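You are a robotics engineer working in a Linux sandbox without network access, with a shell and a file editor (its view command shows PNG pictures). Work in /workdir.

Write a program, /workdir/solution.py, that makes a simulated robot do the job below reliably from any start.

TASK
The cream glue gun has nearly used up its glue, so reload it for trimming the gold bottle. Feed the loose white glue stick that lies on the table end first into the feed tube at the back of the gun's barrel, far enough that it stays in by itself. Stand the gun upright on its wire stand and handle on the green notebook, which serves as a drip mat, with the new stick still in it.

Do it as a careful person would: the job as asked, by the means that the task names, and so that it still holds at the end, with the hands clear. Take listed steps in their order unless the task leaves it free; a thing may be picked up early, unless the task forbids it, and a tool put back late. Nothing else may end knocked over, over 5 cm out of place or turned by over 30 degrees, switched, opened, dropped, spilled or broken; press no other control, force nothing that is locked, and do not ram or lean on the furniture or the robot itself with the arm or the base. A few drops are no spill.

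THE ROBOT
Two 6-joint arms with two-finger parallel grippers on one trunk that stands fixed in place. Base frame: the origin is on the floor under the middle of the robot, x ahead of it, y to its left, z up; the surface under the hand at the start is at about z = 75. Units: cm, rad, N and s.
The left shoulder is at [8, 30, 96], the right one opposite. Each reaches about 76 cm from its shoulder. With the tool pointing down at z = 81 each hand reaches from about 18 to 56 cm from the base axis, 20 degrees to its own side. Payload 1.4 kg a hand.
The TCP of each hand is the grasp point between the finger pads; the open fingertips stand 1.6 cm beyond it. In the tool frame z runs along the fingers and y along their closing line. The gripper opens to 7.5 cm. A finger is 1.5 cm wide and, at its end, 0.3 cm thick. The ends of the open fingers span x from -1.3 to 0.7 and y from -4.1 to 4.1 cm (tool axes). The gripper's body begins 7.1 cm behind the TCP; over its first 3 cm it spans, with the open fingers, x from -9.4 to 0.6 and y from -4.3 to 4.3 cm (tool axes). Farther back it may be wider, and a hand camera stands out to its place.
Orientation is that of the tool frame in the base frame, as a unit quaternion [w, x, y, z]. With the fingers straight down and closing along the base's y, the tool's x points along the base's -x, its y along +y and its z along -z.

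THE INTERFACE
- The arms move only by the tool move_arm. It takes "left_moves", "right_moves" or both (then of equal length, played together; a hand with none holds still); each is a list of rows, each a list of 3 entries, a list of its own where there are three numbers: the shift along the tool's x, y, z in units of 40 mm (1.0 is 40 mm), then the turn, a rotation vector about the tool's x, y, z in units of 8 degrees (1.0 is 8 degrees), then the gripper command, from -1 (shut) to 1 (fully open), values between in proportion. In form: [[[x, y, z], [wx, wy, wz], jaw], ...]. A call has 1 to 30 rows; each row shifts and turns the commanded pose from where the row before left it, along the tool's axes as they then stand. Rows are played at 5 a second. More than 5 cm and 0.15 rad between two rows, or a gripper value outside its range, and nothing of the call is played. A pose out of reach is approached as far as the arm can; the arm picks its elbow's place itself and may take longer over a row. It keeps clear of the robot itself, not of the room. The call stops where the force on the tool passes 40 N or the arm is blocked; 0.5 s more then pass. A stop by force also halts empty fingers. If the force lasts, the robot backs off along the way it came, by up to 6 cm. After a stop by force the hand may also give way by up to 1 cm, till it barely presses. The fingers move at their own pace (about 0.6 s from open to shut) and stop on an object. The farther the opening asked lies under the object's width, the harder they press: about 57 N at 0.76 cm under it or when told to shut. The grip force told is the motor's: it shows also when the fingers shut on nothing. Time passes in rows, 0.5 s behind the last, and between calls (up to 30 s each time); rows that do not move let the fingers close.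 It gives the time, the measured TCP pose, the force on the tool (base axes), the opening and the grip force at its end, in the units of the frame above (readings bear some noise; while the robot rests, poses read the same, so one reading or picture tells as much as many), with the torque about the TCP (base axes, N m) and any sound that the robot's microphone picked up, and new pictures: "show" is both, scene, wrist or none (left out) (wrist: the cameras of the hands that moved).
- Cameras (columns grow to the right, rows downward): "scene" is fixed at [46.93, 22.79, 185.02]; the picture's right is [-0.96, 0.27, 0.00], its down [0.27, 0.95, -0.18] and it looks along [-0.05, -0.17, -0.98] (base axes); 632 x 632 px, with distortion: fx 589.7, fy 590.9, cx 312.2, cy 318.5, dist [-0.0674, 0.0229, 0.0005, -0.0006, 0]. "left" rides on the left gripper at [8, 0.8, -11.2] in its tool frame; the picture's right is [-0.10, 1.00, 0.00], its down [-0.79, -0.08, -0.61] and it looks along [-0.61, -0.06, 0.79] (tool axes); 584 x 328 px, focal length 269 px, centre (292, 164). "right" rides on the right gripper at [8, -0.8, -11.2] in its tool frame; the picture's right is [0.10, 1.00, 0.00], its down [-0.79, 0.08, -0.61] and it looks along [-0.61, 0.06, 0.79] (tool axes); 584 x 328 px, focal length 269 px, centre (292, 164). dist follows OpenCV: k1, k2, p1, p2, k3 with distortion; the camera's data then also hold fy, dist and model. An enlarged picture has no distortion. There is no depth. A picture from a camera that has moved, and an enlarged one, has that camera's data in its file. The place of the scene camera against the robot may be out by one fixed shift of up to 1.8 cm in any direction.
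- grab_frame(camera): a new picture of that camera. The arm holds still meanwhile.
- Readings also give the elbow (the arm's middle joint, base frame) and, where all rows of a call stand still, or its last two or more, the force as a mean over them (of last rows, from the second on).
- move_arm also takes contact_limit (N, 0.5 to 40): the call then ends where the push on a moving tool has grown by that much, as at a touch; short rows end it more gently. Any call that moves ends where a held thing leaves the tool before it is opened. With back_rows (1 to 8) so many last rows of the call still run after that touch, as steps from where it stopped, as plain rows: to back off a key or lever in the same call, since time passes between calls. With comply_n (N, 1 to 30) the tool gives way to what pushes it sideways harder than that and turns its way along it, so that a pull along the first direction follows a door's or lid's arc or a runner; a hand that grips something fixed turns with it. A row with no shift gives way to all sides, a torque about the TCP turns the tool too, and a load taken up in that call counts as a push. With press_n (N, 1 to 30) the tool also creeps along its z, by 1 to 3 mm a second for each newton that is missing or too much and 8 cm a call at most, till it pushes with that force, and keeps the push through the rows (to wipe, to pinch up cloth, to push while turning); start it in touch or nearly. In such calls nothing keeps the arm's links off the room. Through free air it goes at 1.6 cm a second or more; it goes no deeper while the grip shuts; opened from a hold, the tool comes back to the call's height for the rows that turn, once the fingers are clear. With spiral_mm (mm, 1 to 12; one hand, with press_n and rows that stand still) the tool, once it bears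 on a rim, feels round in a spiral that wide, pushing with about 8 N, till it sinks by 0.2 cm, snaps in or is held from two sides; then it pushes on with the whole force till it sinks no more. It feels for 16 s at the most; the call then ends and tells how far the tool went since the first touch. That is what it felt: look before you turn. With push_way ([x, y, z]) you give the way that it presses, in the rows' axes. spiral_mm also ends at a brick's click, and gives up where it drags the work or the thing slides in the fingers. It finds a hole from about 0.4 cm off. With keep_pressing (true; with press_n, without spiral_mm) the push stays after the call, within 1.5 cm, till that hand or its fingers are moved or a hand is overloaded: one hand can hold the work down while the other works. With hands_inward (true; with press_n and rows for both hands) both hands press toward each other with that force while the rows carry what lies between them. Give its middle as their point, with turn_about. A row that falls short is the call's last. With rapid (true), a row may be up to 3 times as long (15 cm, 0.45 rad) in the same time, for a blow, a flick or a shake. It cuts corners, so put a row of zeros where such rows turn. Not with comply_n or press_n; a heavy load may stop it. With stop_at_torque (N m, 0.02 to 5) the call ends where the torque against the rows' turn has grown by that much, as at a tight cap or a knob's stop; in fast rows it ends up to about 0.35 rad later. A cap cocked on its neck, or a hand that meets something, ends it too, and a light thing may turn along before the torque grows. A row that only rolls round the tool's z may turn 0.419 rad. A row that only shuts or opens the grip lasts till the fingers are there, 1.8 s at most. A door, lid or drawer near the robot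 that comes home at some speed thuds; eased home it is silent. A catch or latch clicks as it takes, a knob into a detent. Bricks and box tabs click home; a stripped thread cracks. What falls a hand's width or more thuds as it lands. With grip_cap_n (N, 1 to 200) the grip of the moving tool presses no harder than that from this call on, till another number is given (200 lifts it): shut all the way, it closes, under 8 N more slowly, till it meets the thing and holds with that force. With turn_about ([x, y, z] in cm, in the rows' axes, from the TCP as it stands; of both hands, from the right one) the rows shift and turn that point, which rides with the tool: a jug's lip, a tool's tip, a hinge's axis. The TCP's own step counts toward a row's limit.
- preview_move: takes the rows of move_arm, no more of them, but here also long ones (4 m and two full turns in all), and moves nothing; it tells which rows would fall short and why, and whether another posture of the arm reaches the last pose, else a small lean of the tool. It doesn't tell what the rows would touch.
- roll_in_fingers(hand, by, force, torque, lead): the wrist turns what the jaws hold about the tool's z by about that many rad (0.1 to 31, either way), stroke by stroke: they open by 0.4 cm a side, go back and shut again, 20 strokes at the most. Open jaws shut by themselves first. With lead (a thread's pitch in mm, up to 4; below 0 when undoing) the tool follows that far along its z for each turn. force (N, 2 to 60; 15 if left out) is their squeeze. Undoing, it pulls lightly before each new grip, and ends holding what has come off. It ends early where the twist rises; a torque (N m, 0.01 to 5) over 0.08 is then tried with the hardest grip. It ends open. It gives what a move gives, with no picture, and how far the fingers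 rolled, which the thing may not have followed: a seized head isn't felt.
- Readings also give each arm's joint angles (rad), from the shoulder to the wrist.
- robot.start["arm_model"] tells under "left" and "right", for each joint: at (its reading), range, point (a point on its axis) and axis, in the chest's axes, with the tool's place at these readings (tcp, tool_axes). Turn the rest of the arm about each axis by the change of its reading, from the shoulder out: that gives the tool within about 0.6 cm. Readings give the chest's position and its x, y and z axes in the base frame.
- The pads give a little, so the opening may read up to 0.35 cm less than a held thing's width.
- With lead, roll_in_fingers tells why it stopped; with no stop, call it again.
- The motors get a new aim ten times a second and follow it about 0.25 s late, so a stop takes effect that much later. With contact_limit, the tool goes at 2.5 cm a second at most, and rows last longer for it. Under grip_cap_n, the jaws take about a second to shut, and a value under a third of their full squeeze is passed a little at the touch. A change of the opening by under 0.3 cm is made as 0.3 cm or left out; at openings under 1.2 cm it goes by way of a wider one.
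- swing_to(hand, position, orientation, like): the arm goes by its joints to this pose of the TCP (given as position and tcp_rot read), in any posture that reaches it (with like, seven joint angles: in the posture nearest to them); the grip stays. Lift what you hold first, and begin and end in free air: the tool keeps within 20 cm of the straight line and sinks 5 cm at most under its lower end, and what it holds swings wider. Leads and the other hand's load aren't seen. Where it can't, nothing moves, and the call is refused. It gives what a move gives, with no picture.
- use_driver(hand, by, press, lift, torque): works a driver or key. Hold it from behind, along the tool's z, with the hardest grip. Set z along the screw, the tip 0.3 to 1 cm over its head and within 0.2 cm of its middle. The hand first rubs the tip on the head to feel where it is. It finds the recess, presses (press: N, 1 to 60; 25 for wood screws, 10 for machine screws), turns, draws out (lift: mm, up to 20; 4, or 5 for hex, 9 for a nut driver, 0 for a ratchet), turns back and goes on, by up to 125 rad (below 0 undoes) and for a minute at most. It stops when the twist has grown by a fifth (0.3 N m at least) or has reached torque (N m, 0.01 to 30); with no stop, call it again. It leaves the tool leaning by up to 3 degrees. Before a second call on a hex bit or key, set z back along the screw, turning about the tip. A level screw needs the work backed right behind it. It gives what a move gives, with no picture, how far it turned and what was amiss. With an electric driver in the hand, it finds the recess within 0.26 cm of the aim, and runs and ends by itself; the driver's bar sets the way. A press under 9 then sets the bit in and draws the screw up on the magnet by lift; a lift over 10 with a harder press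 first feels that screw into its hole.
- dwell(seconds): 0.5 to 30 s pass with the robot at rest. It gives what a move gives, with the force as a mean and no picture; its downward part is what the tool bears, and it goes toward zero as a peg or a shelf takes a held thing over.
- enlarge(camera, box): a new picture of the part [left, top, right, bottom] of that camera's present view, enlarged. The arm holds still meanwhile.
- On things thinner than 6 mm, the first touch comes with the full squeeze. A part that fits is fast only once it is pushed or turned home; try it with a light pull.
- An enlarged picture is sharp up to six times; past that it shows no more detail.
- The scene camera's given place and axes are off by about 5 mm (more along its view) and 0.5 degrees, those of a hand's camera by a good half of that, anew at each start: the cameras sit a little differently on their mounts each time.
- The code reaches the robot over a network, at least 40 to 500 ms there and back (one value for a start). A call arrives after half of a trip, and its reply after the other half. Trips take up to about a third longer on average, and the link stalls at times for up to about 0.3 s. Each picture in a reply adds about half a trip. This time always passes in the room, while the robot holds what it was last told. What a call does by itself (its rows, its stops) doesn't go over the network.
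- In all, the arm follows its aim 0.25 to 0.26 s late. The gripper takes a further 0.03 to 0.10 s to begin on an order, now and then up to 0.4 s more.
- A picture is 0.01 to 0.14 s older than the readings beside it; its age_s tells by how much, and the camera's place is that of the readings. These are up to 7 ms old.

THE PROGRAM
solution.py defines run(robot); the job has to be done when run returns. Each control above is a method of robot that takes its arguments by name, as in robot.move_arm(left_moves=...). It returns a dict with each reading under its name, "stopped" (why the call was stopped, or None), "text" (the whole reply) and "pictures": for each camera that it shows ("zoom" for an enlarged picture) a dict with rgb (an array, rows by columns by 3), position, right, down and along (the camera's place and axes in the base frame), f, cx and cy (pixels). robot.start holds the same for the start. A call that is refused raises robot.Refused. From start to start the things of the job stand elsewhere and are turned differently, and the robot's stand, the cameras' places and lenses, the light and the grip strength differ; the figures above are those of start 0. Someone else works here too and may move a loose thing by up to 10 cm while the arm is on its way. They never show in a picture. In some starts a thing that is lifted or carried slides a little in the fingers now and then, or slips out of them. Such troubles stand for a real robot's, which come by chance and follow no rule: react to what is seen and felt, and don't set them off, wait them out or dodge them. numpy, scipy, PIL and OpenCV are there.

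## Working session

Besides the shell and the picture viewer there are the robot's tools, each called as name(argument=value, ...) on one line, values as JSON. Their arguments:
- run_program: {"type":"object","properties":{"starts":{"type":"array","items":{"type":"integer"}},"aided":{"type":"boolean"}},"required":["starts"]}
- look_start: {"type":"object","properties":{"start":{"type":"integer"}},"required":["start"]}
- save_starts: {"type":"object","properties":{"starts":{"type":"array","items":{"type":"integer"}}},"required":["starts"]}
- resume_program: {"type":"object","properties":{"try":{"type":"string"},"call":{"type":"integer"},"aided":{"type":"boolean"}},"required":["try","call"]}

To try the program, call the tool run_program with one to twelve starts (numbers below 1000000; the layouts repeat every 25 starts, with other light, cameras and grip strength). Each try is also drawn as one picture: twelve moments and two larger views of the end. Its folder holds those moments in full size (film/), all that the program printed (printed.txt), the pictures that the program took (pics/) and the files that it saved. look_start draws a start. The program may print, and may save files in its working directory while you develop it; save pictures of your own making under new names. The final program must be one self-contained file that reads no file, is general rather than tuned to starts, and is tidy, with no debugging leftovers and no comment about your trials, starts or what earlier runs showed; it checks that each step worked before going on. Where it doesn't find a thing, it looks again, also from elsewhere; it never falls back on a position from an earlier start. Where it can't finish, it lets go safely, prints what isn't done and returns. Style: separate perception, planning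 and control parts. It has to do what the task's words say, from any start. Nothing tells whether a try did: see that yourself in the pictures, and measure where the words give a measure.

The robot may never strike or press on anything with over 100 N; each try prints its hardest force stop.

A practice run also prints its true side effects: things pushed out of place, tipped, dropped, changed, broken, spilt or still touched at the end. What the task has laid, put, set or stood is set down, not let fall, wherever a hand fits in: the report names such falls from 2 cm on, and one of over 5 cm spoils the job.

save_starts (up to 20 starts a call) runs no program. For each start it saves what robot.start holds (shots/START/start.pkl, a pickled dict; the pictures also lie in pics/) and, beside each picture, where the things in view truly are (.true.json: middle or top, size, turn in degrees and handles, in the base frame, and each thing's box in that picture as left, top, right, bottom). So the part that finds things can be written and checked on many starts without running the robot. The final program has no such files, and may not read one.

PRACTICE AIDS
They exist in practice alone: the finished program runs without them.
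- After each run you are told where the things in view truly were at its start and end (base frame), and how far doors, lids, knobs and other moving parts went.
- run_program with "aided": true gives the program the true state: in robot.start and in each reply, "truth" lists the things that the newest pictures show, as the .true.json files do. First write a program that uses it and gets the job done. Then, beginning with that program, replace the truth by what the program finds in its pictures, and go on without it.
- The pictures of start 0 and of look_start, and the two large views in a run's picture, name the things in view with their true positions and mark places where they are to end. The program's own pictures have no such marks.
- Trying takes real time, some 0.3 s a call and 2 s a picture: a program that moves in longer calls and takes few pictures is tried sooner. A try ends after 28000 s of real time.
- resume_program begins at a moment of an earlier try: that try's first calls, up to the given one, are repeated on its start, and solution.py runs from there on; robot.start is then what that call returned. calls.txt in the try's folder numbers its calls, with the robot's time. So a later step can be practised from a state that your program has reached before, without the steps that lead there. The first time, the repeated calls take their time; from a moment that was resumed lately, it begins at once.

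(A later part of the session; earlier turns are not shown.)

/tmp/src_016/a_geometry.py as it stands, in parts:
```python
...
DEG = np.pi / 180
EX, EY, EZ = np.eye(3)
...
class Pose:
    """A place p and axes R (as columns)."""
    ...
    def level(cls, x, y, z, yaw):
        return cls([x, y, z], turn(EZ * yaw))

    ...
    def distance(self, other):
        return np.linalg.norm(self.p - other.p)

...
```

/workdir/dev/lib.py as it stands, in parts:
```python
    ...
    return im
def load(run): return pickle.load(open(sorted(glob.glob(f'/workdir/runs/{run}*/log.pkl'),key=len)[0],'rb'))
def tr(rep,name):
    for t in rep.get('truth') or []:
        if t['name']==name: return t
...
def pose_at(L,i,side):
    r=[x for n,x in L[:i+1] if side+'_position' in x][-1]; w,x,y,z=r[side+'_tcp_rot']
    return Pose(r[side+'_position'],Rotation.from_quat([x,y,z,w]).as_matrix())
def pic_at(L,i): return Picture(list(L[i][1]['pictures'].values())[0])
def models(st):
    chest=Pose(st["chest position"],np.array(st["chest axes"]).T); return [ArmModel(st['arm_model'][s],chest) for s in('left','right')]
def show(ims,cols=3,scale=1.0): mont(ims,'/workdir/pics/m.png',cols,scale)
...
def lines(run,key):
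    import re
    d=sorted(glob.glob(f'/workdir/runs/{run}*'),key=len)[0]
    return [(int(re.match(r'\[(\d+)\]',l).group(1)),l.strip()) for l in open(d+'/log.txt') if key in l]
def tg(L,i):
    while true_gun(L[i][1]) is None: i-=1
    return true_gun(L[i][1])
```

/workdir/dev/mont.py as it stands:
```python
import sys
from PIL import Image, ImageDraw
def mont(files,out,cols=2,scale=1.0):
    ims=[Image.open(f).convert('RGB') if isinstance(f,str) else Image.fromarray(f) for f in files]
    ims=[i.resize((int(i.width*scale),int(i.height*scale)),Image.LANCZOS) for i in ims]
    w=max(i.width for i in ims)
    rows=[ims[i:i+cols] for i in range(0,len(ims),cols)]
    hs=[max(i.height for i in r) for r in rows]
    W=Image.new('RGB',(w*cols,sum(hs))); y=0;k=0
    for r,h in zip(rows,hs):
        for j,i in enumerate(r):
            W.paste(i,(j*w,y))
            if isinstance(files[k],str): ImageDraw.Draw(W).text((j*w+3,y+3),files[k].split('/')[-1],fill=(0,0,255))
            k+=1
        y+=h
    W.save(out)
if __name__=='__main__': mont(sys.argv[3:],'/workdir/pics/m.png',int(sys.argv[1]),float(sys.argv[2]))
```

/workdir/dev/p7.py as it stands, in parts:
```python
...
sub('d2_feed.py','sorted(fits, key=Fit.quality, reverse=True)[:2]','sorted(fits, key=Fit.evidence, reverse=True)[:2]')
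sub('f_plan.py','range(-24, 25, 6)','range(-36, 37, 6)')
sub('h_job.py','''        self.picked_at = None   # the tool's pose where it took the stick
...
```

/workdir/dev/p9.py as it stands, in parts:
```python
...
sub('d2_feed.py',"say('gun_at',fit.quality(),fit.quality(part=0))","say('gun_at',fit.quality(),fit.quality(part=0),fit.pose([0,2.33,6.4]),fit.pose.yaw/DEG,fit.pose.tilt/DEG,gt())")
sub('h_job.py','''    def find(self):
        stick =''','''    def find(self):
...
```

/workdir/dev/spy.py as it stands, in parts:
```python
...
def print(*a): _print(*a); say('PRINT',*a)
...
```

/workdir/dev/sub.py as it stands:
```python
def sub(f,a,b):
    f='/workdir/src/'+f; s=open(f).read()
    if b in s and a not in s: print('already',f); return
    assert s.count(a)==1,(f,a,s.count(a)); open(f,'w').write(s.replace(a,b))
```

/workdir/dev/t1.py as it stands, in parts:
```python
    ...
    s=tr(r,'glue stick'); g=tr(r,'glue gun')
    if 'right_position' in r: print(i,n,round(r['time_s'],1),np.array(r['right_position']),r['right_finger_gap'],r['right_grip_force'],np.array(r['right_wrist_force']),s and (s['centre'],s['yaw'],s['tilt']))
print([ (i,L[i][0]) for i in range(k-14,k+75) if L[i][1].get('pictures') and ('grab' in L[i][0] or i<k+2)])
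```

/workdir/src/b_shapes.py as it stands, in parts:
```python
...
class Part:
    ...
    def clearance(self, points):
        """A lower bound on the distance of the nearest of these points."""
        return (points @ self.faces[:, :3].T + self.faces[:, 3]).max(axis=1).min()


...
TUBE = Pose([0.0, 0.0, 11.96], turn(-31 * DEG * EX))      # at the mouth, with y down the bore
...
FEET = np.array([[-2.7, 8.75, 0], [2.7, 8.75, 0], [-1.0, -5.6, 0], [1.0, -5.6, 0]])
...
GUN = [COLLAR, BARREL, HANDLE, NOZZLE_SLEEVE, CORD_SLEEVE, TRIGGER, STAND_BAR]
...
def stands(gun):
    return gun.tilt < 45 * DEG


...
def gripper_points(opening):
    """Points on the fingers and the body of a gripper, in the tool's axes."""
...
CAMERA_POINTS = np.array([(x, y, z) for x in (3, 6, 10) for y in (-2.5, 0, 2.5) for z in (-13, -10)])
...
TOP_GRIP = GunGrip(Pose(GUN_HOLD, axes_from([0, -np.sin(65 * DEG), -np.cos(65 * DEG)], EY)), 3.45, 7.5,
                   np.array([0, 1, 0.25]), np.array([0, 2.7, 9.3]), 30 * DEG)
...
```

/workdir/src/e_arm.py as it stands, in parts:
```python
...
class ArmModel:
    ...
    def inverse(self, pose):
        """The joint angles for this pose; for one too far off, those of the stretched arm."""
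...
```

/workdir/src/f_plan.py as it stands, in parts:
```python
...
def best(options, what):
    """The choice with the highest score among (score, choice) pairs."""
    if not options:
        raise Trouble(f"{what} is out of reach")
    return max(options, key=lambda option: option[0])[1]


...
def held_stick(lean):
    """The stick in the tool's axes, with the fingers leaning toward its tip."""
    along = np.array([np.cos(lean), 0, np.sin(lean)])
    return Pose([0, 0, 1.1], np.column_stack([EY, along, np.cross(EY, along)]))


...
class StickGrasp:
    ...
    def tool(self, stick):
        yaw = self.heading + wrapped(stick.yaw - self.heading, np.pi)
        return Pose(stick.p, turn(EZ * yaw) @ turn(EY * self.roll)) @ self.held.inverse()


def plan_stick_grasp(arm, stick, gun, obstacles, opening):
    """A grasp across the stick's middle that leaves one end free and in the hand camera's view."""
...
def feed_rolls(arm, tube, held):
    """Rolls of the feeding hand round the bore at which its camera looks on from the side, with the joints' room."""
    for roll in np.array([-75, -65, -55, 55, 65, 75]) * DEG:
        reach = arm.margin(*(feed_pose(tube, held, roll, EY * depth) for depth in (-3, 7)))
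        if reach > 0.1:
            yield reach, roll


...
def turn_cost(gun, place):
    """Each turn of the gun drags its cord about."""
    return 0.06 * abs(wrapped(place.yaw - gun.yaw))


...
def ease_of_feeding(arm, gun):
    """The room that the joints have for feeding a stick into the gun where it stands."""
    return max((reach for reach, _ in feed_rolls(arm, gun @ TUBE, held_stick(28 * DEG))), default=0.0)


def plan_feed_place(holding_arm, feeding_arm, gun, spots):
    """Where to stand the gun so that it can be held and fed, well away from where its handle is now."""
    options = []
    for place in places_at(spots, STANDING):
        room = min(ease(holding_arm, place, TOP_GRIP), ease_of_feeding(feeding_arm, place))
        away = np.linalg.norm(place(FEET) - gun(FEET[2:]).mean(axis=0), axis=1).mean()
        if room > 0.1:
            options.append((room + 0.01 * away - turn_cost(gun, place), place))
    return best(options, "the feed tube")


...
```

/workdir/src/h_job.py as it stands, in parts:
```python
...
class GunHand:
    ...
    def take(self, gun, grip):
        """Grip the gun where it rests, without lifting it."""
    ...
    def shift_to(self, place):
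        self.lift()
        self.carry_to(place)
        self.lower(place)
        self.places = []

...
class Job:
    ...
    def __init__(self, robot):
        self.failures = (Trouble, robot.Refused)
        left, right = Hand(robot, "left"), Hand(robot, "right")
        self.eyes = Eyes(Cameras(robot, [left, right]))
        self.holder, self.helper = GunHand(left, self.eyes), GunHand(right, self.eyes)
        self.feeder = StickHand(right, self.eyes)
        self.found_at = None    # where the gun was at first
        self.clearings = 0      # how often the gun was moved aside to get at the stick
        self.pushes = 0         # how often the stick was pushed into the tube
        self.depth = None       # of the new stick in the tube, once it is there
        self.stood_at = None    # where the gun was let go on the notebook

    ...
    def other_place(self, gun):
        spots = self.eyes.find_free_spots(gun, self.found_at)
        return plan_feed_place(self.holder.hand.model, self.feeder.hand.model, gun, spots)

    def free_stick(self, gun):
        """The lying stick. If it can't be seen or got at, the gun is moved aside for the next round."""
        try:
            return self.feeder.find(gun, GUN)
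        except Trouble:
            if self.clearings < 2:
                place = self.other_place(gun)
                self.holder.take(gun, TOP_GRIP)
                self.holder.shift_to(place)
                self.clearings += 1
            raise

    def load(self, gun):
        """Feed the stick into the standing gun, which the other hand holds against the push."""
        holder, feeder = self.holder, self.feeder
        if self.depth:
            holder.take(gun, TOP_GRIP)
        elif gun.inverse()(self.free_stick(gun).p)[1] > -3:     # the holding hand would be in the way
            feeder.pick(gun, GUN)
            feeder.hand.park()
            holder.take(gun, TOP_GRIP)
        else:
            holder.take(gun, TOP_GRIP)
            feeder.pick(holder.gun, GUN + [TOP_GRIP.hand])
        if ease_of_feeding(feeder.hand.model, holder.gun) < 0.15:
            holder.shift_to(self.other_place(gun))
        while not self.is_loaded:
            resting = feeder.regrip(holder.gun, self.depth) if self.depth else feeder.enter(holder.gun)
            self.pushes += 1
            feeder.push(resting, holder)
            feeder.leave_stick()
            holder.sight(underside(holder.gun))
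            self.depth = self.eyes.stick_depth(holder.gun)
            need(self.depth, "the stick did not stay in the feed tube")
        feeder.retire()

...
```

```bash
cd /workdir/dev; export OMP_NUM_THREADS=1 OPENBLAS_NUM_THREADS=1; python3 - <<'EOF'
from lib import *
L=load('024')
for i in range(120,147):
    n,r=L[i]
    g=tr(r,'glue gun'); s=tr(r,'glue stick')
    if 'right_position' in r: print(i,n,pose_at(L,i,'right').p,np.round(r['_aim_right'][0],1) if '_aim_right' in r else '',pose_at(L,i,'right').R[:,2],r['right_wrist_force'],pose_at(L,i,'left').p,g and (g['centre'],g['yaw']),s and s['centre'])
    else: print(i,n)
ks=[i for i in range(120,147) if L[i][1].get('pictures')]
print(ks)
show([cv2.resize(pic_at(L,i).rgb,(480,480 if 'scene' in L[i][0] else 270)) for i in ks[-8:]],4,0.7)
EOF
```

```text
120 move_arm: [ 32.13 -43.94 104.6 ]  [ 0.3  -0.   -0.95] [-0.9, 1.2, -1.0] [42.04  6.21 84.17] ([42.2, 4.9, 81.4], -89.0) [46.0, -12.4, 75.6]
121 enlarge:scene
122 move_arm: [ 32.13 -43.94 104.6 ] [ 32.  -44.  104.5] [ 0.3  -0.   -0.95] [-0.3, 1.0, -0.4] [42.04  6.2  84.17] ([42.2, 4.9, 81.4], -89.0) [46.0, -12.4, 75.6]
123 grab_frame:scene
124 enlarge:scene
125 move_arm: [ 44.95 -12.93  91.15] [ 44.6 -12.6  90.5] [ 0.07  0.46 -0.88] [-0.4, -0.1, 0.9] [42.04  6.2  84.17] ([42.2, 4.9, 81.4], -89.0) [46.0, -12.4, 75.6]
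126 move_arm: [ 45.   -12.82  81.93] [ 44.6 -12.6  81.5] [ 0.07  0.46 -0.88] [1.2, -1.0, 2.5] [42.03  6.2  84.17] ([42.2, 4.9, 81.4], -89.0) [46.0, -12.4, 75.6]
127 move_arm: [ 44.54 -12.62  81.45] [ 44.2 -12.4  81.1] [ 0.06  0.46 -0.88] [-0.6, 0.4, 1.3] [42.03  6.2  84.17] ([42.2, 4.9, 81.4], -89.0) [46.0, -12.4, 75.6]
128 enlarge:right
129 move_arm: [ 45.9  -12.95  79.06] [ 46.2 -12.9  78.8] [ 0.08  0.46 -0.88] [-5.6, 0.5, 1.9] [42.03  6.2  84.17] ([42.2, 4.9, 81.4], -89.0) [46.0, -12.4, 75.6]
130 move_arm: [ 46.38 -12.86  78.84] [ 46.5 -12.9  78.5] [ 0.09  0.46 -0.88] [-3.9, -0.4, 1.3] [42.03  6.2  84.17] ([42.2, 4.9, 81.4], -89.0) [46.0, -12.4, 75.6]
131 enlarge:right
132 move_arm: [ 46.41 -13.1   77.93] [ 46.2 -13.2  77.3] [ 0.09  0.46 -0.88] [-3.4, 0.5, 2.6] [42.03  6.2  84.17] ([42.2, 4.9, 81.4], -89.0) [46.0, -12.4, 75.6]
133 move_arm: [ 46.93 -12.62  77.27] [ 46.2 -13.2  75. ] [ 0.11  0.49 -0.86] [-4.7, -1.2, 8.8] [42.04  6.2  84.17] ([42.2, 4.9, 81.4], -89.0) [46.7, -12.1, 75.6]
134 enlarge:right
135 move_arm: [ 46.89 -12.49  77.23] [ 46.2 -13.2  75. ] [ 0.11  0.5  -0.86] [-3.1, -0.1, 8.0] [42.11  6.22 84.17] ([42.3, 4.9, 81.4], -89.0) [46.8, -12.1, 75.5]
136 move_arm: [ 45.22 -12.95  79.34] [ 46.2 -13.2  80. ] [ 0.04  0.47 -0.88] [5.9, 0.0, -4.0] [42.11  6.21 84.17] ([42.3, 4.9, 81.4], -89.0) [44.9, -12.7, 77.4]
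137 move_arm: [ 43.57 -12.95  88.67] [ 46.2 -13.2  91.6] [-0.04  0.43 -0.9 ] [-0.4, 1.0, -8.2] [41.78  5.04 85.49] ([41.8, 2.9, 83.3], -91.0) [43.0, -12.6, 86.6]
138 move_arm: [33.71 -5.67 92.06] [33.1 -2.6 94.6] [ 0.78  0.09 -0.62] [8.4, 1.6, -3.0] [40.56  5.1  85.39] ([40.2, 2.1, 84.0], -91.0) [35.7, -7.2, 89.8]
139 move_arm: [36.27 -4.08 91.44] [36.3 -2.3 92.7] [ 0.79  0.15 -0.59] [-2.8, -5.2, 0.3] [40.65  5.11 85.37] ([40.4, 2.2, 83.9], -90.0) [38.2, -5.4, 89.3]
140 move_arm: [36.2  -3.69 91.43] [36.1 -0.5 94.1] [ 0.79  0.17 -0.59] [-2.6, -8.6, -1.5] [40.68  5.15 85.39] ([40.4, 2.2, 84.0], -90.0) [38.2, -5.0, 89.2]
141 move_arm: [36.09 -3.18 91.73] [36.   0.9 95.9] [ 0.79  0.19 -0.59] [3.0, -4.6, -4.6] [40.66  5.25 85.39] ([40.5, 2.3, 84.0], -90.0) [38.1, -4.5, 89.4]
142 move_arm: [36.21 -2.89 92.05] [36.   1.6 97. ] [ 0.79  0.2  -0.58] [0.8, -9.2, -6.1] [40.69  5.33 85.4 ] ([40.5, 2.5, 84.0], -89.0) [38.2, -4.2, 89.6]
143 move_arm: [36.31 -2.7  92.31] [35.9  2.2 97.7] [ 0.79  0.2  -0.57] [3.0, -4.3, -4.8] [40.75  5.45 85.43] ([40.6, 2.6, 84.1], -89.0) [38.3, -4.0, 89.9]
144 enlarge:scene
145 enlarge:right
146 move_arm: [36.92 -4.01 92.26] [36.7 -3.2 93. ] [ 0.79  0.18 -0.59] [0.0, -1.4, -2.2] [40.8   5.37 85.37] ([40.6, 2.5, 84.0], -89.0) [38.9, -5.1, 90.1]
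[121, 123, 124, 128, 131, 134, 144, 145]
```

View /workdir/pics/m.png

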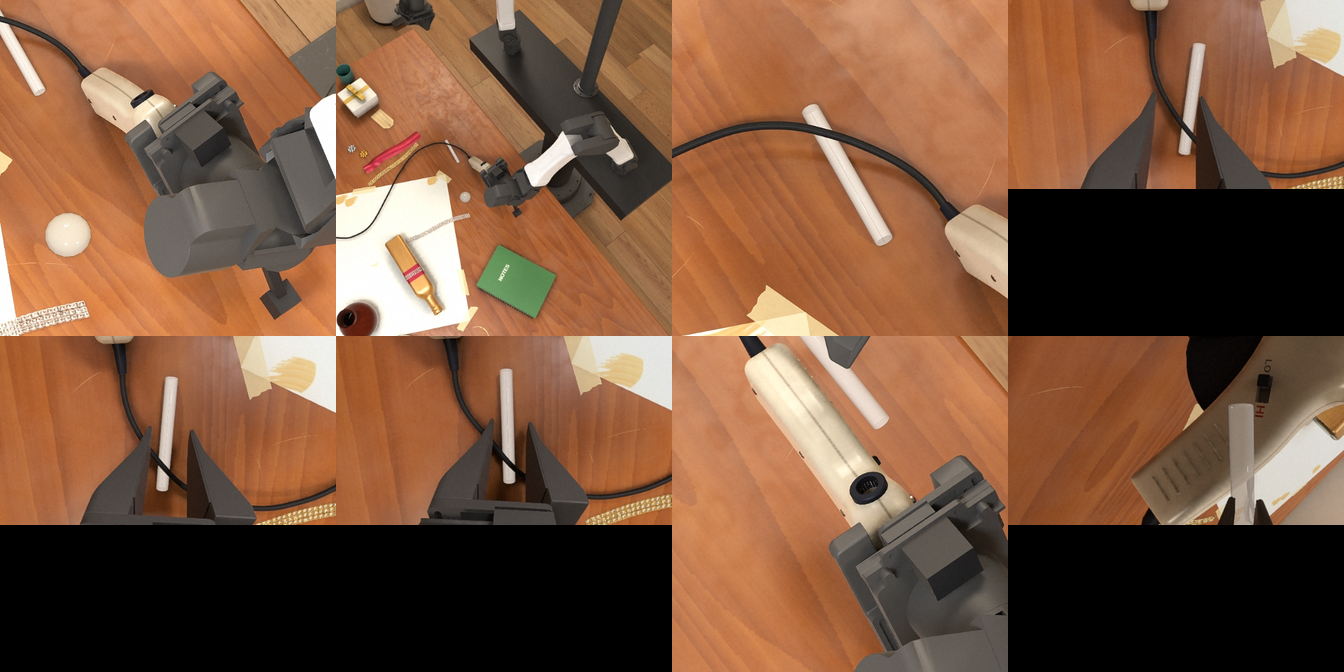

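```bash
cd /workdir/dev; export OMP_NUM_THREADS=1 OPENBLAS_NUM_THREADS=1; python3 - <<'EOF'
from sub import sub
sub('f_plan.py','''    """Where to stand the gun so that it can be held and fed, well away from where its handle is now."""
''','''    """Where to stand the gun so that it can be held and fed. A step ahead would lay its cord over its old place."""
''')
sub('f_plan.py','''        away = np.linalg.norm(place(FEET) - gun(FEET[2:]).mean(axis=0), axis=1).mean()
        if room > 0.1:
            options.append((room + 0.01 * away - turn_cost(gun, place), place))
''','''        if room > 0.15:
            options.append((room - turn_cost(gun, place) - 0.02 * abs(gun.inverse()(place.p)[1] + 4), place))
''')
sub('f_plan.py','''    """The room that the joints have for feeding a stick into the gun where it stands."""
    return max((reach for reach, _ in feed_rolls(arm, gun @ TUBE, held_stick(28 * DEG))), default=0.0)
''','''    """The room that the joints have for feeding a stick, however it is held, into the gun where it stands."""
    return min(max((reach for reach, _ in feed_rolls(arm, gun @ TUBE, held_stick(lean * DEG))), default=0.0)
               for lean in (12, 28))
''')
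sub('h_job.py',"self.free_stick(gun).p)[1] > -3: ","self.free_stick(gun).p)[1] > -7: ")
sub('h_job.py','''            if self.clearings < 2:
                place = self.other_place(gun)
                self.holder.take(gun, TOP_GRIP)
                self.holder.shift_to(place)
                self.clearings += 1
''','''            place = self.other_place(gun)
            if place.distance(gun) > 7:
                self.holder.take(gun, TOP_GRIP)
                self.holder.shift_to(place)
''')
sub('h_job.py','''        self.clearings = 0      # how often the gun was moved aside to get at the stick
        self.pushes''','''        self.pushes''')
EOF
python3 - <<'EOF'
from lib import *
l,r=models(load('023')[0][1])
for x in (42,47,52,57,62): print(x,[round(float(ease_of_feeding(r,Pose.level(x,y,75,0))),2) for y in(-19.6,-14.6,-9.6,-4.6,0.4)],[round(float(ease_of_feeding(r,Pose.level(x,-9.6,75,a*DEG))),2) for a in(-30,-20,-10,10,20,30)])
for x in (50.7,52,57,62):
    t=time.time()
    g=Pose.level(x,-9.6,75,0); sp=np.array([[x-10,-5+d,75] for d in(-10,-5,0,5,10)]); p=plan_feed_place(l,r,g,sp); q=plan_feed_place(l,r,p,sp); print(p.p,p.yaw/DEG,q.p,q.yaw/DEG,time.time()-t)
EOF
cd ..; dev/mk.sh dev/none.py
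```

```text
42 [0.4, 0.45, 0.4, 0.47, 0.46] [0.0, 0.31, 0.36, 0.54, 0.53, 0.51]
47 [0.58, 0.6, 0.53, 0.57, 0.61] [0.21, 0.42, 0.46, 0.67, 0.7, 0.69]
52 [0.74, 0.66, 0.7, 0.68, 0.73] [0.34, 0.57, 0.58, 0.77, 0.88, 0.9]
57 [0.86, 0.8, 0.73, 0.77, 0.77] [0.43, 0.62, 0.75, 0.86, 0.94, 0.94]
62 [0.87, 0.82, 0.8, 0.83, 0.8] [0.49, 0.66, 0.78, 0.88, 0.97, 0.75]
[ 40.7 -12.4  75. ] -0.0 [ 40.7 -17.4  75. ] -0.0 2.867601156234741
[ 42.  -12.4  75. ] -0.0 [ 42.  -17.4  75. ] -0.0 2.911515235900879
[ 47.  -12.4  75. ] -0.0 [ 47.  -17.4  75. ] -0.0 2.8840465545654297
[ 52.  -12.4  75. ] -0.0 [ 52.  -17.4  75. ] -0.0 2.8866662979125977
```

resume_program(try="021_start51", call=60, aided=true)

```text
start 51: the program ran to its end; ended at 535 s after 389 calls; force stops 1, the hardest at 40 N; side effects: none; picture: runs/025_start51/film.png
truly, at the start (base frame, cm): glue stick middle [45.0, -27.0, 75.5], turned 0.0 degrees; glue gun feed tube top [52.0, -6.2, 84.9], turned 0.0 degrees; glue gun middle [52.0, -7.3, 81.4], turned -90.0 degrees; notebook middle [55.2, 37.8, 75.6], turned -155.0 degrees; heat switch middle [50.3, -9.5, 82.0], slid to 0.0 (shut 0.0, open 0.6); wooden gift tag middle [59.5, -39.0, 75.1], turned -78.0 degrees; glue gun trigger middle [52.0, -8.4, 79.4], slid to -0.0 (shut 0.0, open 1.4); red satin ribbon middle [65.0, -26.6, 75.2], its own corners [[53.4, -25.2, 75.0], [53.7, -28.9, 75.0], [76.4, -27.5, 75.7], [76.4, -24.2, 75.1]], 100% lying open; gold rhinestone strip middle [66.4, -20.9, 75.1], its own corners [[55.1, -21.8, 75.1], [55.3, -23.2, 75.1], [77.9, -20.7, 75.1], [77.7, -19.2, 75.1]], 100% lying open; box lid middle [62.5, -51.0, 80.2], turned -84.0 degrees; gift box middle [62.5, -51.0, 77.6], turned -84.0 degrees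; wire stand middle [52.0, -0.8, 76.0], turned to -0.0 degrees (shut 0.0, open 62.0); gold rosette middle [72.5, -31.0, 75.4], turned -80.0 degrees; silver rhinestone strip middle [65.2, 8.0, 75.1], its own corners [[54.6, 11.7, 75.1], [54.2, 10.2, 75.1], [76.1, 5.1, 75.1], [76.5, 6.6, 75.1]], 100% lying open; silver rosette middle [75.0, -35.5, 75.4], turned -60.0 degrees; paint dish middle [72.0, 52.0, 76.7], turned -90.0 degrees
truly, at the end (base frame, cm): glue stick middle [56.7, 34.8, 88.6], turned 159.0 degrees; glue gun feed tube top [53.2, 37.2, 86.2], turned 54.0 degrees; glue gun middle [54.1, 36.6, 82.7], turned -36.0 degrees; notebook middle [55.2, 37.8, 75.6], turned -155.0 degrees; wire stand middle [48.9, 40.3, 77.3], turned to -0.0 degrees (shut 0.0, open 62.0); box lid middle [62.5, -51.0, 80.2], turned -84.0 degrees; wooden gift tag middle [59.5, -39.0, 75.1], turned -78.0 degrees; gift box middle [62.5, -51.0, 77.6], turned -84.0 degrees; glue stick cup middle [61.5, -63.5, 78.0], turned -90.0 degrees
truly, parts that move: heat switch slides from 0 (shut) to 6 (open) mm: 0 at the start, 0 to 0 on the way, 0 at the end; glue gun trigger slides from 0 (shut) to 14 (open) mm: -0 at the start, -0 to -0 on the way, -0 at the end; wire stand turns from 0 (shut) to 62 (open) degrees: -0 at the start, -0 to 0.8 on the way, -0 at the end; red socket switch turns from -11 (shut) to 11 (open) degrees: 11 at the start, 11 to 11 on the way, 11 at the end; dial turns from 0 (shut) to 355 (open) degrees: 0 at the start, 0 to 0 on the way, 0 at the end
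Trouble: the glue stick is nowhere to be seen.
Trouble: the glue stick is out of reach.
Trouble: the glue gun has slipped out of the fingers.
Trouble: the glue gun has slipped out of the fingers.
Done: the stick is 4.0 cm deep in the gun, which stands on the notebook.
```

```bash
cd /workdir; grep -v " rod \| lower \| dab\|gauge\|gun_ahead\| tip " runs/025_start51/log.txt | awk -F'[][]' '$2>66' | cut -c1-190 | head -90
```

```text
[74] held_gun 0.78 [50.73 -7.14 81.39] -0.38 0.53 [-0.43  0.31] ([51.9, -7.3, 81.4], 0.0, 0) ev 36.85
[76] gripped 3.44
[77] held_gun 0.7 [50.73 -7.14 81.38] -0.46 0.36 [-0.17  0.32] ([51.9, -7.3, 81.4], 0.0, 0) ev 31.15
[78] lifted 3.44 3.44 ([51.0, -6.5, 86.4], 1.0, 5)
[82] held_gun 0.6 [40.5  -8.78 88.74] 1.84 3.51 [-1.99  2.89] ([41.8, -9.0, 88.6], 2.0, 3) ev 25.84
[84] held_gun 0.66 [41.1  -9.78 85.03] 1.07 0.35 [0.19 0.3 ] ([42.4, -10.1, 84.9], 1.0, 1) ev 33.11
[91] rested [ 0.25 -0.01  0.14] ([42.3, -10.4, 81.5], 0.0, 1)
[92] held_gun 0.6 [ 40.9  -10.19  81.45] -0.0 0.45 [ 0.17 -0.41] ([42.3, -10.4, 81.5], 0.0, 1) ev 28.0
[92] PRINT Trouble: the glue stick is nowhere to be seen.
[101] gun_at 0.61 0.92 [ 41.05 -10.09  81.39] -0.12 0.37 ([42.4, -10.3, 81.4], 1.0, 0)
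[104] stick_at scene 1.0 [ 45.39 -12.28  75.55] 172.12
[107] stick_at scene 1.0 [ 45.39 -12.28  75.55] 172.12
[112] STOPPED stopped in row 2 (right hand): the force on the tool passed its limit at 40 N (the readings are from after the stop); the commanded pose is now the measured one
[114] stick_at right 0.72 [ 46.27 -13.33  74.28] 170.64
[120] stick_at right 0.7 [ 46.45 -12.59  74.48] 179.04
[120] pick failed 3.02
[125] stick_at scene 0.95 [ 40.43 -13.64  75.55] 141.79
[125] PRINT Trouble: the glue stick is out of reach.
[128] gun_at 0.56 0.89 [41.33 -4.85 76.81] -11.36 92.53 ([42.7, -5.1, 76.8], -11.0, 92)
[129] righting True [-0.6   8.33  7.19] [ 0.98 -0.15  0.09] [37.73 -5.55 77.2 ] 40.0 93.0
[139] held_gun 0.46 [41.25 -4.97 76.81] -12.21 92.58 [-57.14   3.32] ([42.7, -5.1, 76.8], -11.0, 92) ev 33.45
[141] gripped 4.66
[142] held_gun 0.46 [41.25 -4.98 76.82] -12.14 92.71 [-57.14   3.23] ([42.6, -5.1, 76.8], -11.0, 92) ev 33.39
[143] lifted 4.66 4.66 ([42.1, -4.6, 83.3], -11.0, 93)
[147] held_gun 0.54 [40.24 -0.03 85.58] 40.11 93.08 [-57.18   2.02] ([41.3, -0.3, 85.5], 41.0, 90) ev 56.9
[149] held_gun 0.58 [41.07  0.43 80.55] 40.25 92.85 [-57.21   1.29] ([42.2, 0.1, 80.6], 41.0, 90) ev 63.82
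[156] rested [-0.04 -0.12  0.33] ([42.4, 0.1, 77.4], 40.0, 91)
[157] held_gun 0.54 [41.12  0.29 76.94] 39.53 93.08 [-57.21   0.67] ([42.4, 0.1, 77.4], 40.0, 91) ev 56.75
[165] gun_at 0.54 0.64 [40.92  0.12 76.81] 36.33 92.59 ([42.1, -0.2, 76.8], 37.0, 92)
[166] righting True [-0.6   8.33  7.19] [ 0.95  0.02 -0.31] [42.33  3.31 75.  ] 40.0 0.0
[174] held_gun 0.39 [40.91  0.11 76.78] 36.21 92.11 [-57.15   3.42] ([42.1, -0.2, 76.8], 37.0, 92) ev 31.01
[176] gripped 4.85
[177] held_gun 0.36 [40.77 -0.2  76.83] 36.88 92.7 [-57.14   3.26] ([42.0, -0.5, 76.8], 38.0, 92) ev 23.13
[178] STOPPED stopped in row 5 (left hand): the held thing left the tool; the commanded pose is now the measured one
[178] lifted 4.85 0.0 ([39.4, 0.3, 76.8], 28.0, 92)
[178] PRINT Trouble: the glue gun has slipped out of the fingers.
[186] gun_at 0.54 0.71 [38.12  0.66 76.81] 27.59 92.58 ([39.4, 0.3, 76.8], 28.0, 92)
[187] righting True [-0.6   8.33  7.19] [ 0.95  0.02 -0.31] [41.99 -6.93 75.  ] 30.0 0.0
[195] held_gun 0.41 [38.1   0.66 76.78] 27.52 92.15 [-57.15   3.41] ([39.4, 0.3, 76.8], 28.0, 92) ev 33.87
[197] gripped 4.85
[198] held_gun 0.4 [38.05  0.47 76.82] 27.6 92.53 [-57.12   3.77] ([39.3, 0.1, 76.8], 28.0, 92) ev 32.03
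[199] lifted 4.85 4.85 ([37.9, 0.9, 83.7], 28.0, 92)
[200] TEXT left hand out of reach, approached as far as the arm can: row 2 (row 2: joint 4 at its end (1 is at the shoulder); short by 0.8 cm and 0.0 rad)
[203] held_gun 0.66 [39.58 -5.36 90.94] 28.56 5.08 [-4.88  1.4 ] ([40.7, -5.9, 90.3], 29.0, 5) ev 103.9
[207] held_gun 0.66 [40.91 -5.04 85.51] 29.88 0.62 [ 0.3  -0.55] ([42.0, -5.6, 84.9], 30.0, 1) ev 109.75
[215] rested [-0.57  0.12  0.87] ([41.6, -5.1, 81.7], 32.0, 1)
[216] held_gun 0.63 [40.31 -4.89 81.46] 31.5 1.34 [-1.33 -0.11] ([41.6, -5.1, 81.7], 32.0, 1) ev 100.28
[220] TEXT left hand out of reach, approached as far as the arm can: row 3 (row 3: joint 4 at its end (1 is at the shoulder); short by 1.1 cm and 0.0 rad)
[224] gun_at 0.55 0.67 [37.63  1.17 76.81] 33.61 92.64 ([38.9, 0.8, 76.8], 34.0, 92)
[225] righting True [-0.6   8.33  7.19] [ 0.95  0.02 -0.31] [42.33  3.31 75.  ] 40.0 0.0
[235] held_gun 0.4 [37.61  1.16 76.77] 33.47 92.11 [-57.14   3.61] ([38.9, 0.8, 76.8], 34.0, 92) ev 31.02
[237] gripped 4.85
[238] held_gun 0.4 [37.61  1.14 76.78] 33.48 92.08 [-57.14   3.72] ([38.9, 0.8, 76.8], 34.0, 92) ev 31.94
[239] STOPPED stopped in row 5 (left hand): the held thing left the tool; the commanded pose is now the measured one
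[239] lifted 4.85 0.0 ([39.8, 1.3, 76.8], 28.0, 92)
[239] PRINT Trouble: the glue gun has slipped out of the fingers.
[247] gun_at 0.53 0.72 [38.53  1.67 76.8 ] 27.79 92.46 ([39.8, 1.3, 76.8], 28.0, 92)
[248] righting True [-0.6   8.33  7.19] [ 0.95  0.02 -0.31] [41.99  3.07 75.  ] 30.0 0.0
[257] held_gun 0.42 [38.51  1.67 76.77] 27.74 91.94 [-57.16   3.51] ([39.8, 1.3, 76.8], 28.0, 92) ev 35.6
[259] gripped 4.85
[260] held_gun 0.4 [38.39  1.33 76.78] 28.18 92.04 [-57.16   3.44] ([39.6, 1.0, 76.8], 29.0, 92) ev 32.63
[261] lifted 4.85 4.85 ([38.2, 2.0, 83.5], 29.0, 92)
[262] TEXT left hand out of reach, approached as far as the arm can: row 2 (row 2: joint 4 at its end (1 is at the shoulder); short by 0.7 cm and 0.0 rad)
[265] held_gun 0.72 [40.17  4.64 90.92] 27.7 3.27 [-3.17  0.77] ([41.2, 4.3, 90.8], 28.0, 3) ev 116.76
[267] held_gun 0.71 [40.5   5.14 84.94] 29.27 0.4 [-0.32  0.24] ([41.6, 4.8, 84.8], 30.0, 0) ev 120.12
[274] rested [-0.5   0.08  0.21] ([41.6, 5.1, 81.4], 31.0, 1)
[275] held_gun 0.67 [40.48  5.42 81.41] 30.87 1.12 [-1.06  0.35] ([41.6, 5.1, 81.4], 31.0, 1) ev 108.26
[283] gun_at 0.73 0.98 [39.66  5.29 81.39] 30.43 0.33 ([40.8, 4.9, 81.4], 31.0, 0)
[286] stick_at scene 0.92 [ 37.15 -20.17  75.55] 146.15
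[297] held_gun 0.7 [39.6   5.24 81.39] 31.19 0.93 [-0.86  0.34] ([40.8, 4.9, 81.4], 31.0, 0) ev 73.75
[299] gripped 3.46
[300] held_gun 0.77 [39.68  5.26 81.4 ] 31.5 1.85 [-1.81  0.39] ([40.9, 5.0, 81.4], 31.0, 1) ev 83.48
[303] stick_at scene 0.92 [ 37.15 -20.15  75.55] 146.14
[308] stick_at right 0.99 [ 38.43 -20.03  75.  ] 143.68
[313] stick_at right 0.99 [ 38.22 -19.96  74.82] 143.72
[317] stick_at right 0.99 [ 38.08 -19.94  74.5 ] 143.76
[317] down -0.24 -0.11 0.74
[336] entered? [0.01 0.2  0.  ] 0.17
[337] push 4.0 0.07 0.27 true 0.29 [-0.02  0.27 -0.  ]
[338] push 6.0 0.1 0.37 true 0.34 [-0.07  0.45  0.03]
[339] push 8.0 0.19 0.56 true 0.58 [-0.15  0.72  0.05]
[340] push 10.0 0.29 0.84 true 0.87 [-0.17  1.08  0.06]
[341] push 12.0 0.79 1.63 true 1.7 [-0.36  1.95  0.08]
[342] push 12.07 0.84 2.47 true 2.52 [-0.44  2.79  0.06]
[345] push 11.87 0.76 3.21 true 3.23 [-0.11  3.21  0.05]
[348] push 10.53 0.83 4.0 true 4.05 [-0.22  4.    0.04]
[354] held_gun 0.76 [39.75  5.27 81.4 ] 31.26 1.52 [-1.48  0.34] ([41.0, 5.0, 81.4], 31.0, 0) ev 82.99
[355] stick_depth 1.0 4.2 4.17
[358] book_at 0.65 [54.09 38.16 76.3 ] 24.56 0.99
[359] lifted 3.46 3.46 ([39.4, 6.0, 87.7], 32.0, 4)
```

```bash
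cd /workdir/dev; export OMP_NUM_THREADS=1 OPENBLAS_NUM_THREADS=1; python3 - <<'EOF'
from lib import *
L=load('025'); l,r=models(L[0][1])
g=Pose.level(41.05,-12.42,75,0); s=Pose.level(45.39,-12.28,75.55,172.12*DEG)
q=plan_stick_grasp(r,s,g,GUN,3); hand=np.vstack([gripper_points(3),CAMERA_POINTS]); t=q.tool(s)
print(q.heading/DEG,q.roll/DEG,q.held.R[:,1],[round(min(p.clearance(g.inverse()(t(hand)+EZ*h)) for p in GUN),2) for h in(0,2,4,6)])
for i in list(range(77,93))+list(range(107,124))+list(range(214,223)):
    n,x=L[i]
    if 'right_position' in x:
        G=tg(L,i); side='right' if 100<i<200 else 'left'; p=pose_at(L,i,side); print(i,p.p,x[side+'_wrist_force'],x[side+'_finger_gap'],G.p,round(G.tilt/DEG),(tr(x,'glue stick') or {}).get('centre'),round(min(k.clearance(G.inverse()(p(hand))) for k in GUN),2))
show([pic_at(L,i).rgb for i in (107,114,120,216)],2,0.7)
EOF
```

```text
352.11999999999995 29.999999999999996 [0.88 0.   0.47] [np.float64(0.3), np.float64(0.37), np.float64(0.41), np.float64(0.5)]
78 [50.98 -5.65 89.69] [-2.4, 1.7, -6.0] 3.44 [51.9  -9.61 75.01] 0 [46.7, -12.5, 75.6] 0.55
79 [51.22 -5.76 99.62] [0.8, -0.3, -3.5] 3.44 [51.9  -9.61 75.01] 0 [46.7, -12.5, 75.6] 8.83
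80 [41.88 -8.33 99.13] [8.9, -5.0, -1.8] 3.44 [51.9  -9.61 75.01] 0 [46.7, -12.5, 75.6] 10.25
81 [41.6  -8.18 91.88] [4.3, -1.7, -1.5] 3.44 [51.9  -9.61 75.01] 0 [46.7, -12.5, 75.6] 7.17
83 [42.05 -9.12 88.07] [-0.3, -1.2, 0.1] 3.44 [ 42.61 -12.43  78.48] 1 [46.7, -12.5, 75.6] -0.04
85 [41.85 -9.26 87.41] [0.9, 1.4, 1.3] 3.44 [ 42.33 -12.54  77.85] 1 [46.7, -12.5, 75.6] -0.1
86 [41.82 -9.26 86.71] [-1.4, 0.4, -0.6] 3.44 [ 42.24 -12.56  77.11] 1 [46.7, -12.5, 75.6] -0.09
87 [41.81 -9.3  85.87] [1.9, 0.6, 0.3] 3.44 [ 42.29 -12.62  76.29] 1 [46.7, -12.5, 75.6] -0.07
88 [41.8  -9.15 85.3 ] [0.8, 0.4, 0.8] 3.44 [ 42.19 -12.53  75.76] 1 [46.7, -12.5, 75.6] 0.02
89 [41.73 -9.3  84.68] [-4.8, 3.2, -3.2] 3.44 [ 42.19 -12.54  75.07] 1 [46.7, -12.5, 75.6] -0.06
90 [41.88 -9.46 84.66] [0.0, 2.8, 1.4] 3.44 [ 42.39 -12.87  75.21] 1 [46.7, -12.5, 75.6] -0.08
91 [42.04 -9.26 84.57] [-1.2, 0.2, 3.0] 3.44 [ 42.39 -12.8   75.14] 1 [46.7, -12.5, 75.6] 0.06
108 [ 42.34 -13.44  90.54] [-3.0, -1.5, 0.2] 3.0 [ 42.35 -12.71  75.  ] 0 [46.7, -12.5, 75.6] 1.09
109 [ 45.49 -12.03  86.92] [-7.1, -3.2, 13.9] 3.09 [ 43.41 -11.16  75.13] 5 [46.7, -12.5, 75.6] -0.26
110 [ 44.61 -11.97  86.31] [-4.6, -4.9, 26.6] 3.17 [ 43.41 -11.12  75.01] 1 [46.7, -12.5, 75.6] -0.34
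111 [ 44.46 -11.94  85.58] [-3.7, -8.3, 36.6] 3.23 [ 43.48 -11.13  75.  ] 0 [46.7, -12.5, 75.6] -0.57
112 [ 44.4  -11.6   87.24] [-2.8, 0.4, 4.5] 3.02 [ 43.4  -11.13  75.  ] 0 [46.7, -12.5, 75.6] 0.11
113 [ 44.59 -11.76  86.69] [0.4, -2.7, 16.3] 3.15 [ 43.45 -11.11  75.01] 0 [46.7, -12.5, 75.6] -0.37
115 [ 47.31 -12.23  86.57] [-2.3, -2.3, 24.3] 3.15 [ 43.45 -11.11  75.31] 13 [46.7, -12.5, 75.6] -0.38
116 [ 47.54 -14.51  76.21] [-0.6, -2.6, 21.4] 2.94 [39.26 -8.87 78.18] 96 [46.7, -13.9, 75.5] 0.41
117 [ 47.5  -14.39  76.36] [4.3, -3.9, 16.4] 2.98 [39.24 -8.86 78.18] 96 [46.7, -13.9, 75.5] 0.32
118 [ 47.37 -14.33  76.5 ] [-2.8, -2.8, 14.9] 3.0 [39.17 -8.86 78.19] 96 [46.7, -13.9, 75.5] 0.23
119 [ 47.35 -14.3   76.56] [8.0, -2.7, 10.6] 3.02 [39.17 -8.86 78.19] 96 [46.7, -13.9, 75.5] 0.18
121 [ 31.97 -15.98  91.21] [3.6, 0.2, -0.4] 3.04 [39.17 -8.86 78.19] 96 [41.8, -13.9, 75.6] 11.47
122 [ 32.28 -43.41 103.69] [0.3, 0.7, -2.8] 3.04 [39.17 -8.86 78.19] 96 [41.8, -13.9, 75.6] 25.77
123 [ 32.28 -43.41 103.69] [0.5, 0.2, -1.6] 3.04 [39.17 -8.86 78.19] 96 [41.8, -13.9, 75.6] 25.77
214 [38.47 -0.91 82.41] [-0.7, 0.1, 2.4] 4.83 [43.22 -7.32 75.01] 0 [45.5, -21.8, 75.6] -0.37
215 [37.83 -0.83 82.7 ] [-1.5, 10.5, -1.6] 4.83 [42.71 -7.18 75.28] 2 [45.5, -21.8, 75.6] -0.5
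217 [37.08 -0.75 82.71] [-0.6, -1.5, -2.4] 4.79 [41.68 -7.18 75.25] 6 [45.3, -21.8, 75.6] -0.47
218 [37.06 -0.76 82.69] [1.1, -2.3, -3.0] 5.38 [41.73 -7.04 75.09] 3 [45.0, -21.8, 75.6] -0.52
219 [37.04 -0.77 82.7 ] [1.1, -1.9, -2.7] 6.78 [41.76 -7.04 75.  ] 0 [45.0, -21.8, 75.6] -0.36
220 [35.42 -2.2  84.18] [0.4, 0.9, -0.7] 6.78 [40.61 -7.86 75.13] 5 [44.4, -22.1, 75.6] -1.22
221 [30.32  9.17 96.09] [0.9, -6.7, -0.8] 6.78 [34.92 -4.77 76.85] 92 [38.6, -20.4, 75.6] 13.27
222 [ 31.82  43.62 105.33] [-4.7, -2.9, -5.2] 6.78 [34.92 -4.77 76.85] 92 [38.6, -20.4, 75.6] 30.04
```

View /workdir/pics/m.png

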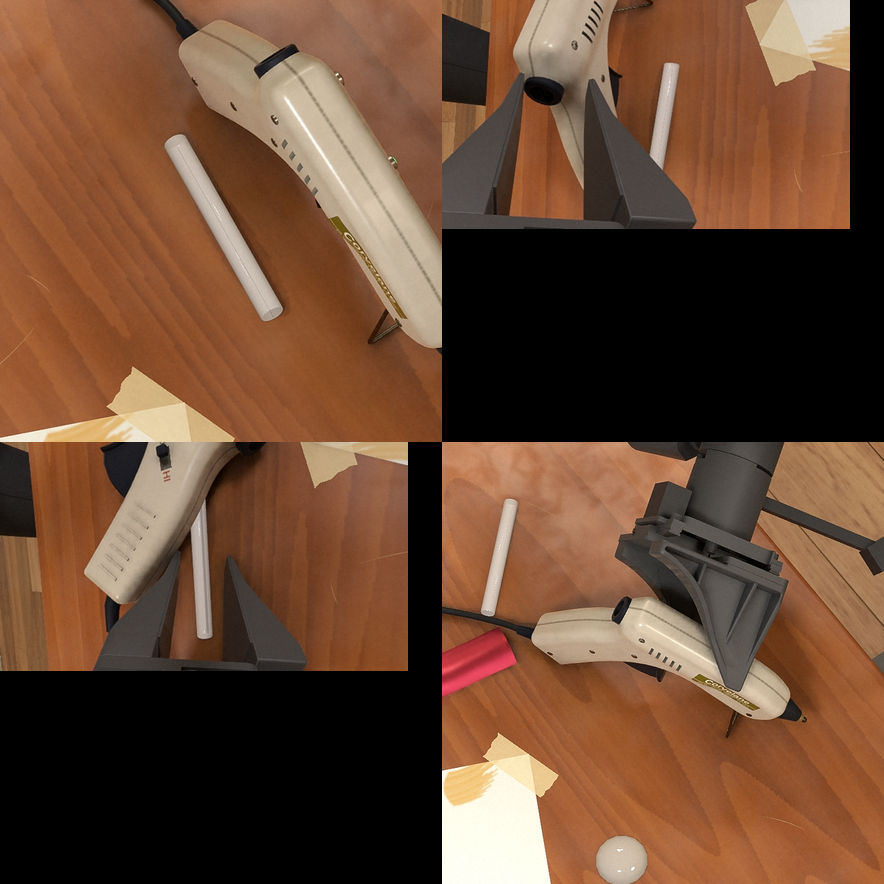

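```bash
cd /workdir/dev; export OMP_NUM_THREADS=1 OPENBLAS_NUM_THREADS=1; python3 - <<'EOF'
from lib import *
import collections
D=collections.defaultdict(list)
for d in sorted(glob.glob('/workdir/runs/016*')+glob.glob('/workdir/runs/021*')+glob.glob('/workdir/runs/02[45]*')):
    L=pickle.load(open(d+'/log.pkl','rb')); best={}
    for i,(n,r) in enumerate(L):
        for s in('left','right'):
            if '_aim_'+s in r:
                gap=r[s+'_finger_gap']; k=(s,'free' if r[s+'_grip_force']<10 else 'gun' if gap>2 else 'stick')
                f=np.linalg.norm(r[s+'_wrist_force'])
                v=np.linalg.norm(r['_aim_'+s][0]-r[s+'_position'])
                if k[1]=='stick' and (r[s+'_position'][2]<78.5 or any(j-1<=i<=j+4 for j,_ in lines(d.split('/')[-1],' push '))): continue
                if v>best.get(k,(0,))[0]: best[k]=(round(float(v),1),round(float(f)),d[-11:].replace('_start','/'),i)
    for k,v in best.items(): D[k].append(v)
for k,v in D.items(): print(k,sorted(v,reverse=True)[:9])
EOF
```

```text
('left', 'free') [(2.8, 2, '021/50', 108), (2.4, 5, '021/59', 83), (2.2, 7, '021/53', 130), (2.1, 3, '021/56', 126), (2.0, 8, '025/51', 279), (1.9, 4, '016/29', 79), (1.6, 6, '021/55', 949), (1.6, 3, '016/31', 20), (1.5, 10, '021/57', 79)]
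('left', 'gun') [(4.9, 11, '021/59', 82), (4.5, 8, '016/34', 87), (4.1, 6, '016/31', 86), (3.9, 5, '021/50', 85), (3.6, 11, '016/33', 78), (3.5, 13, '021/57', 160), (3.5, 11, '016/36', 92), (3.5, 9, '021/53', 28), (3.4, 8, '016/35', 76)]
('right', 'free') [(10.7, 27, '025/51', 110), (2.8, 9, '024/51', 215), (2.1, 11, '021/56', 53), (2.0, 9, '016/30', 34), (1.8, 8, '021/51', 44), (1.8, 7, '021/57', 112), (1.7, 9, '021/53', 163), (1.7, 7, '021/54', 44), (1.7, 6, '016/25', 37)]
('right', 'stick') [(7.3, 7, '024/51', 143), (3.2, 5, '021/59', 54), (3.1, 5, '021/56', 72), (3.1, 4, '016/31', 59), (3.0, 5, '025/51', 323), (2.8, 5, '016/29', 52), (2.6, 5, '021/54', 62), (2.4, 7, '016/34', 58), (2.3, 5, '021/53', 181)]
('left', 'stick') [(2.0, 5, '016/29', 81), (1.8, 4, '021/59', 84), (1.5, 2, '021/53', 30), (1.5, 2, '021/50', 88), (0.9, 3, '021/56', 108), (0.8, 3, '021/52', 91), (0.6, 6, '025/51', 241)]
('right', 'gun') [(14.8, 38, '025/51', 111), (2.5, 11, '021/53', 75)]
```

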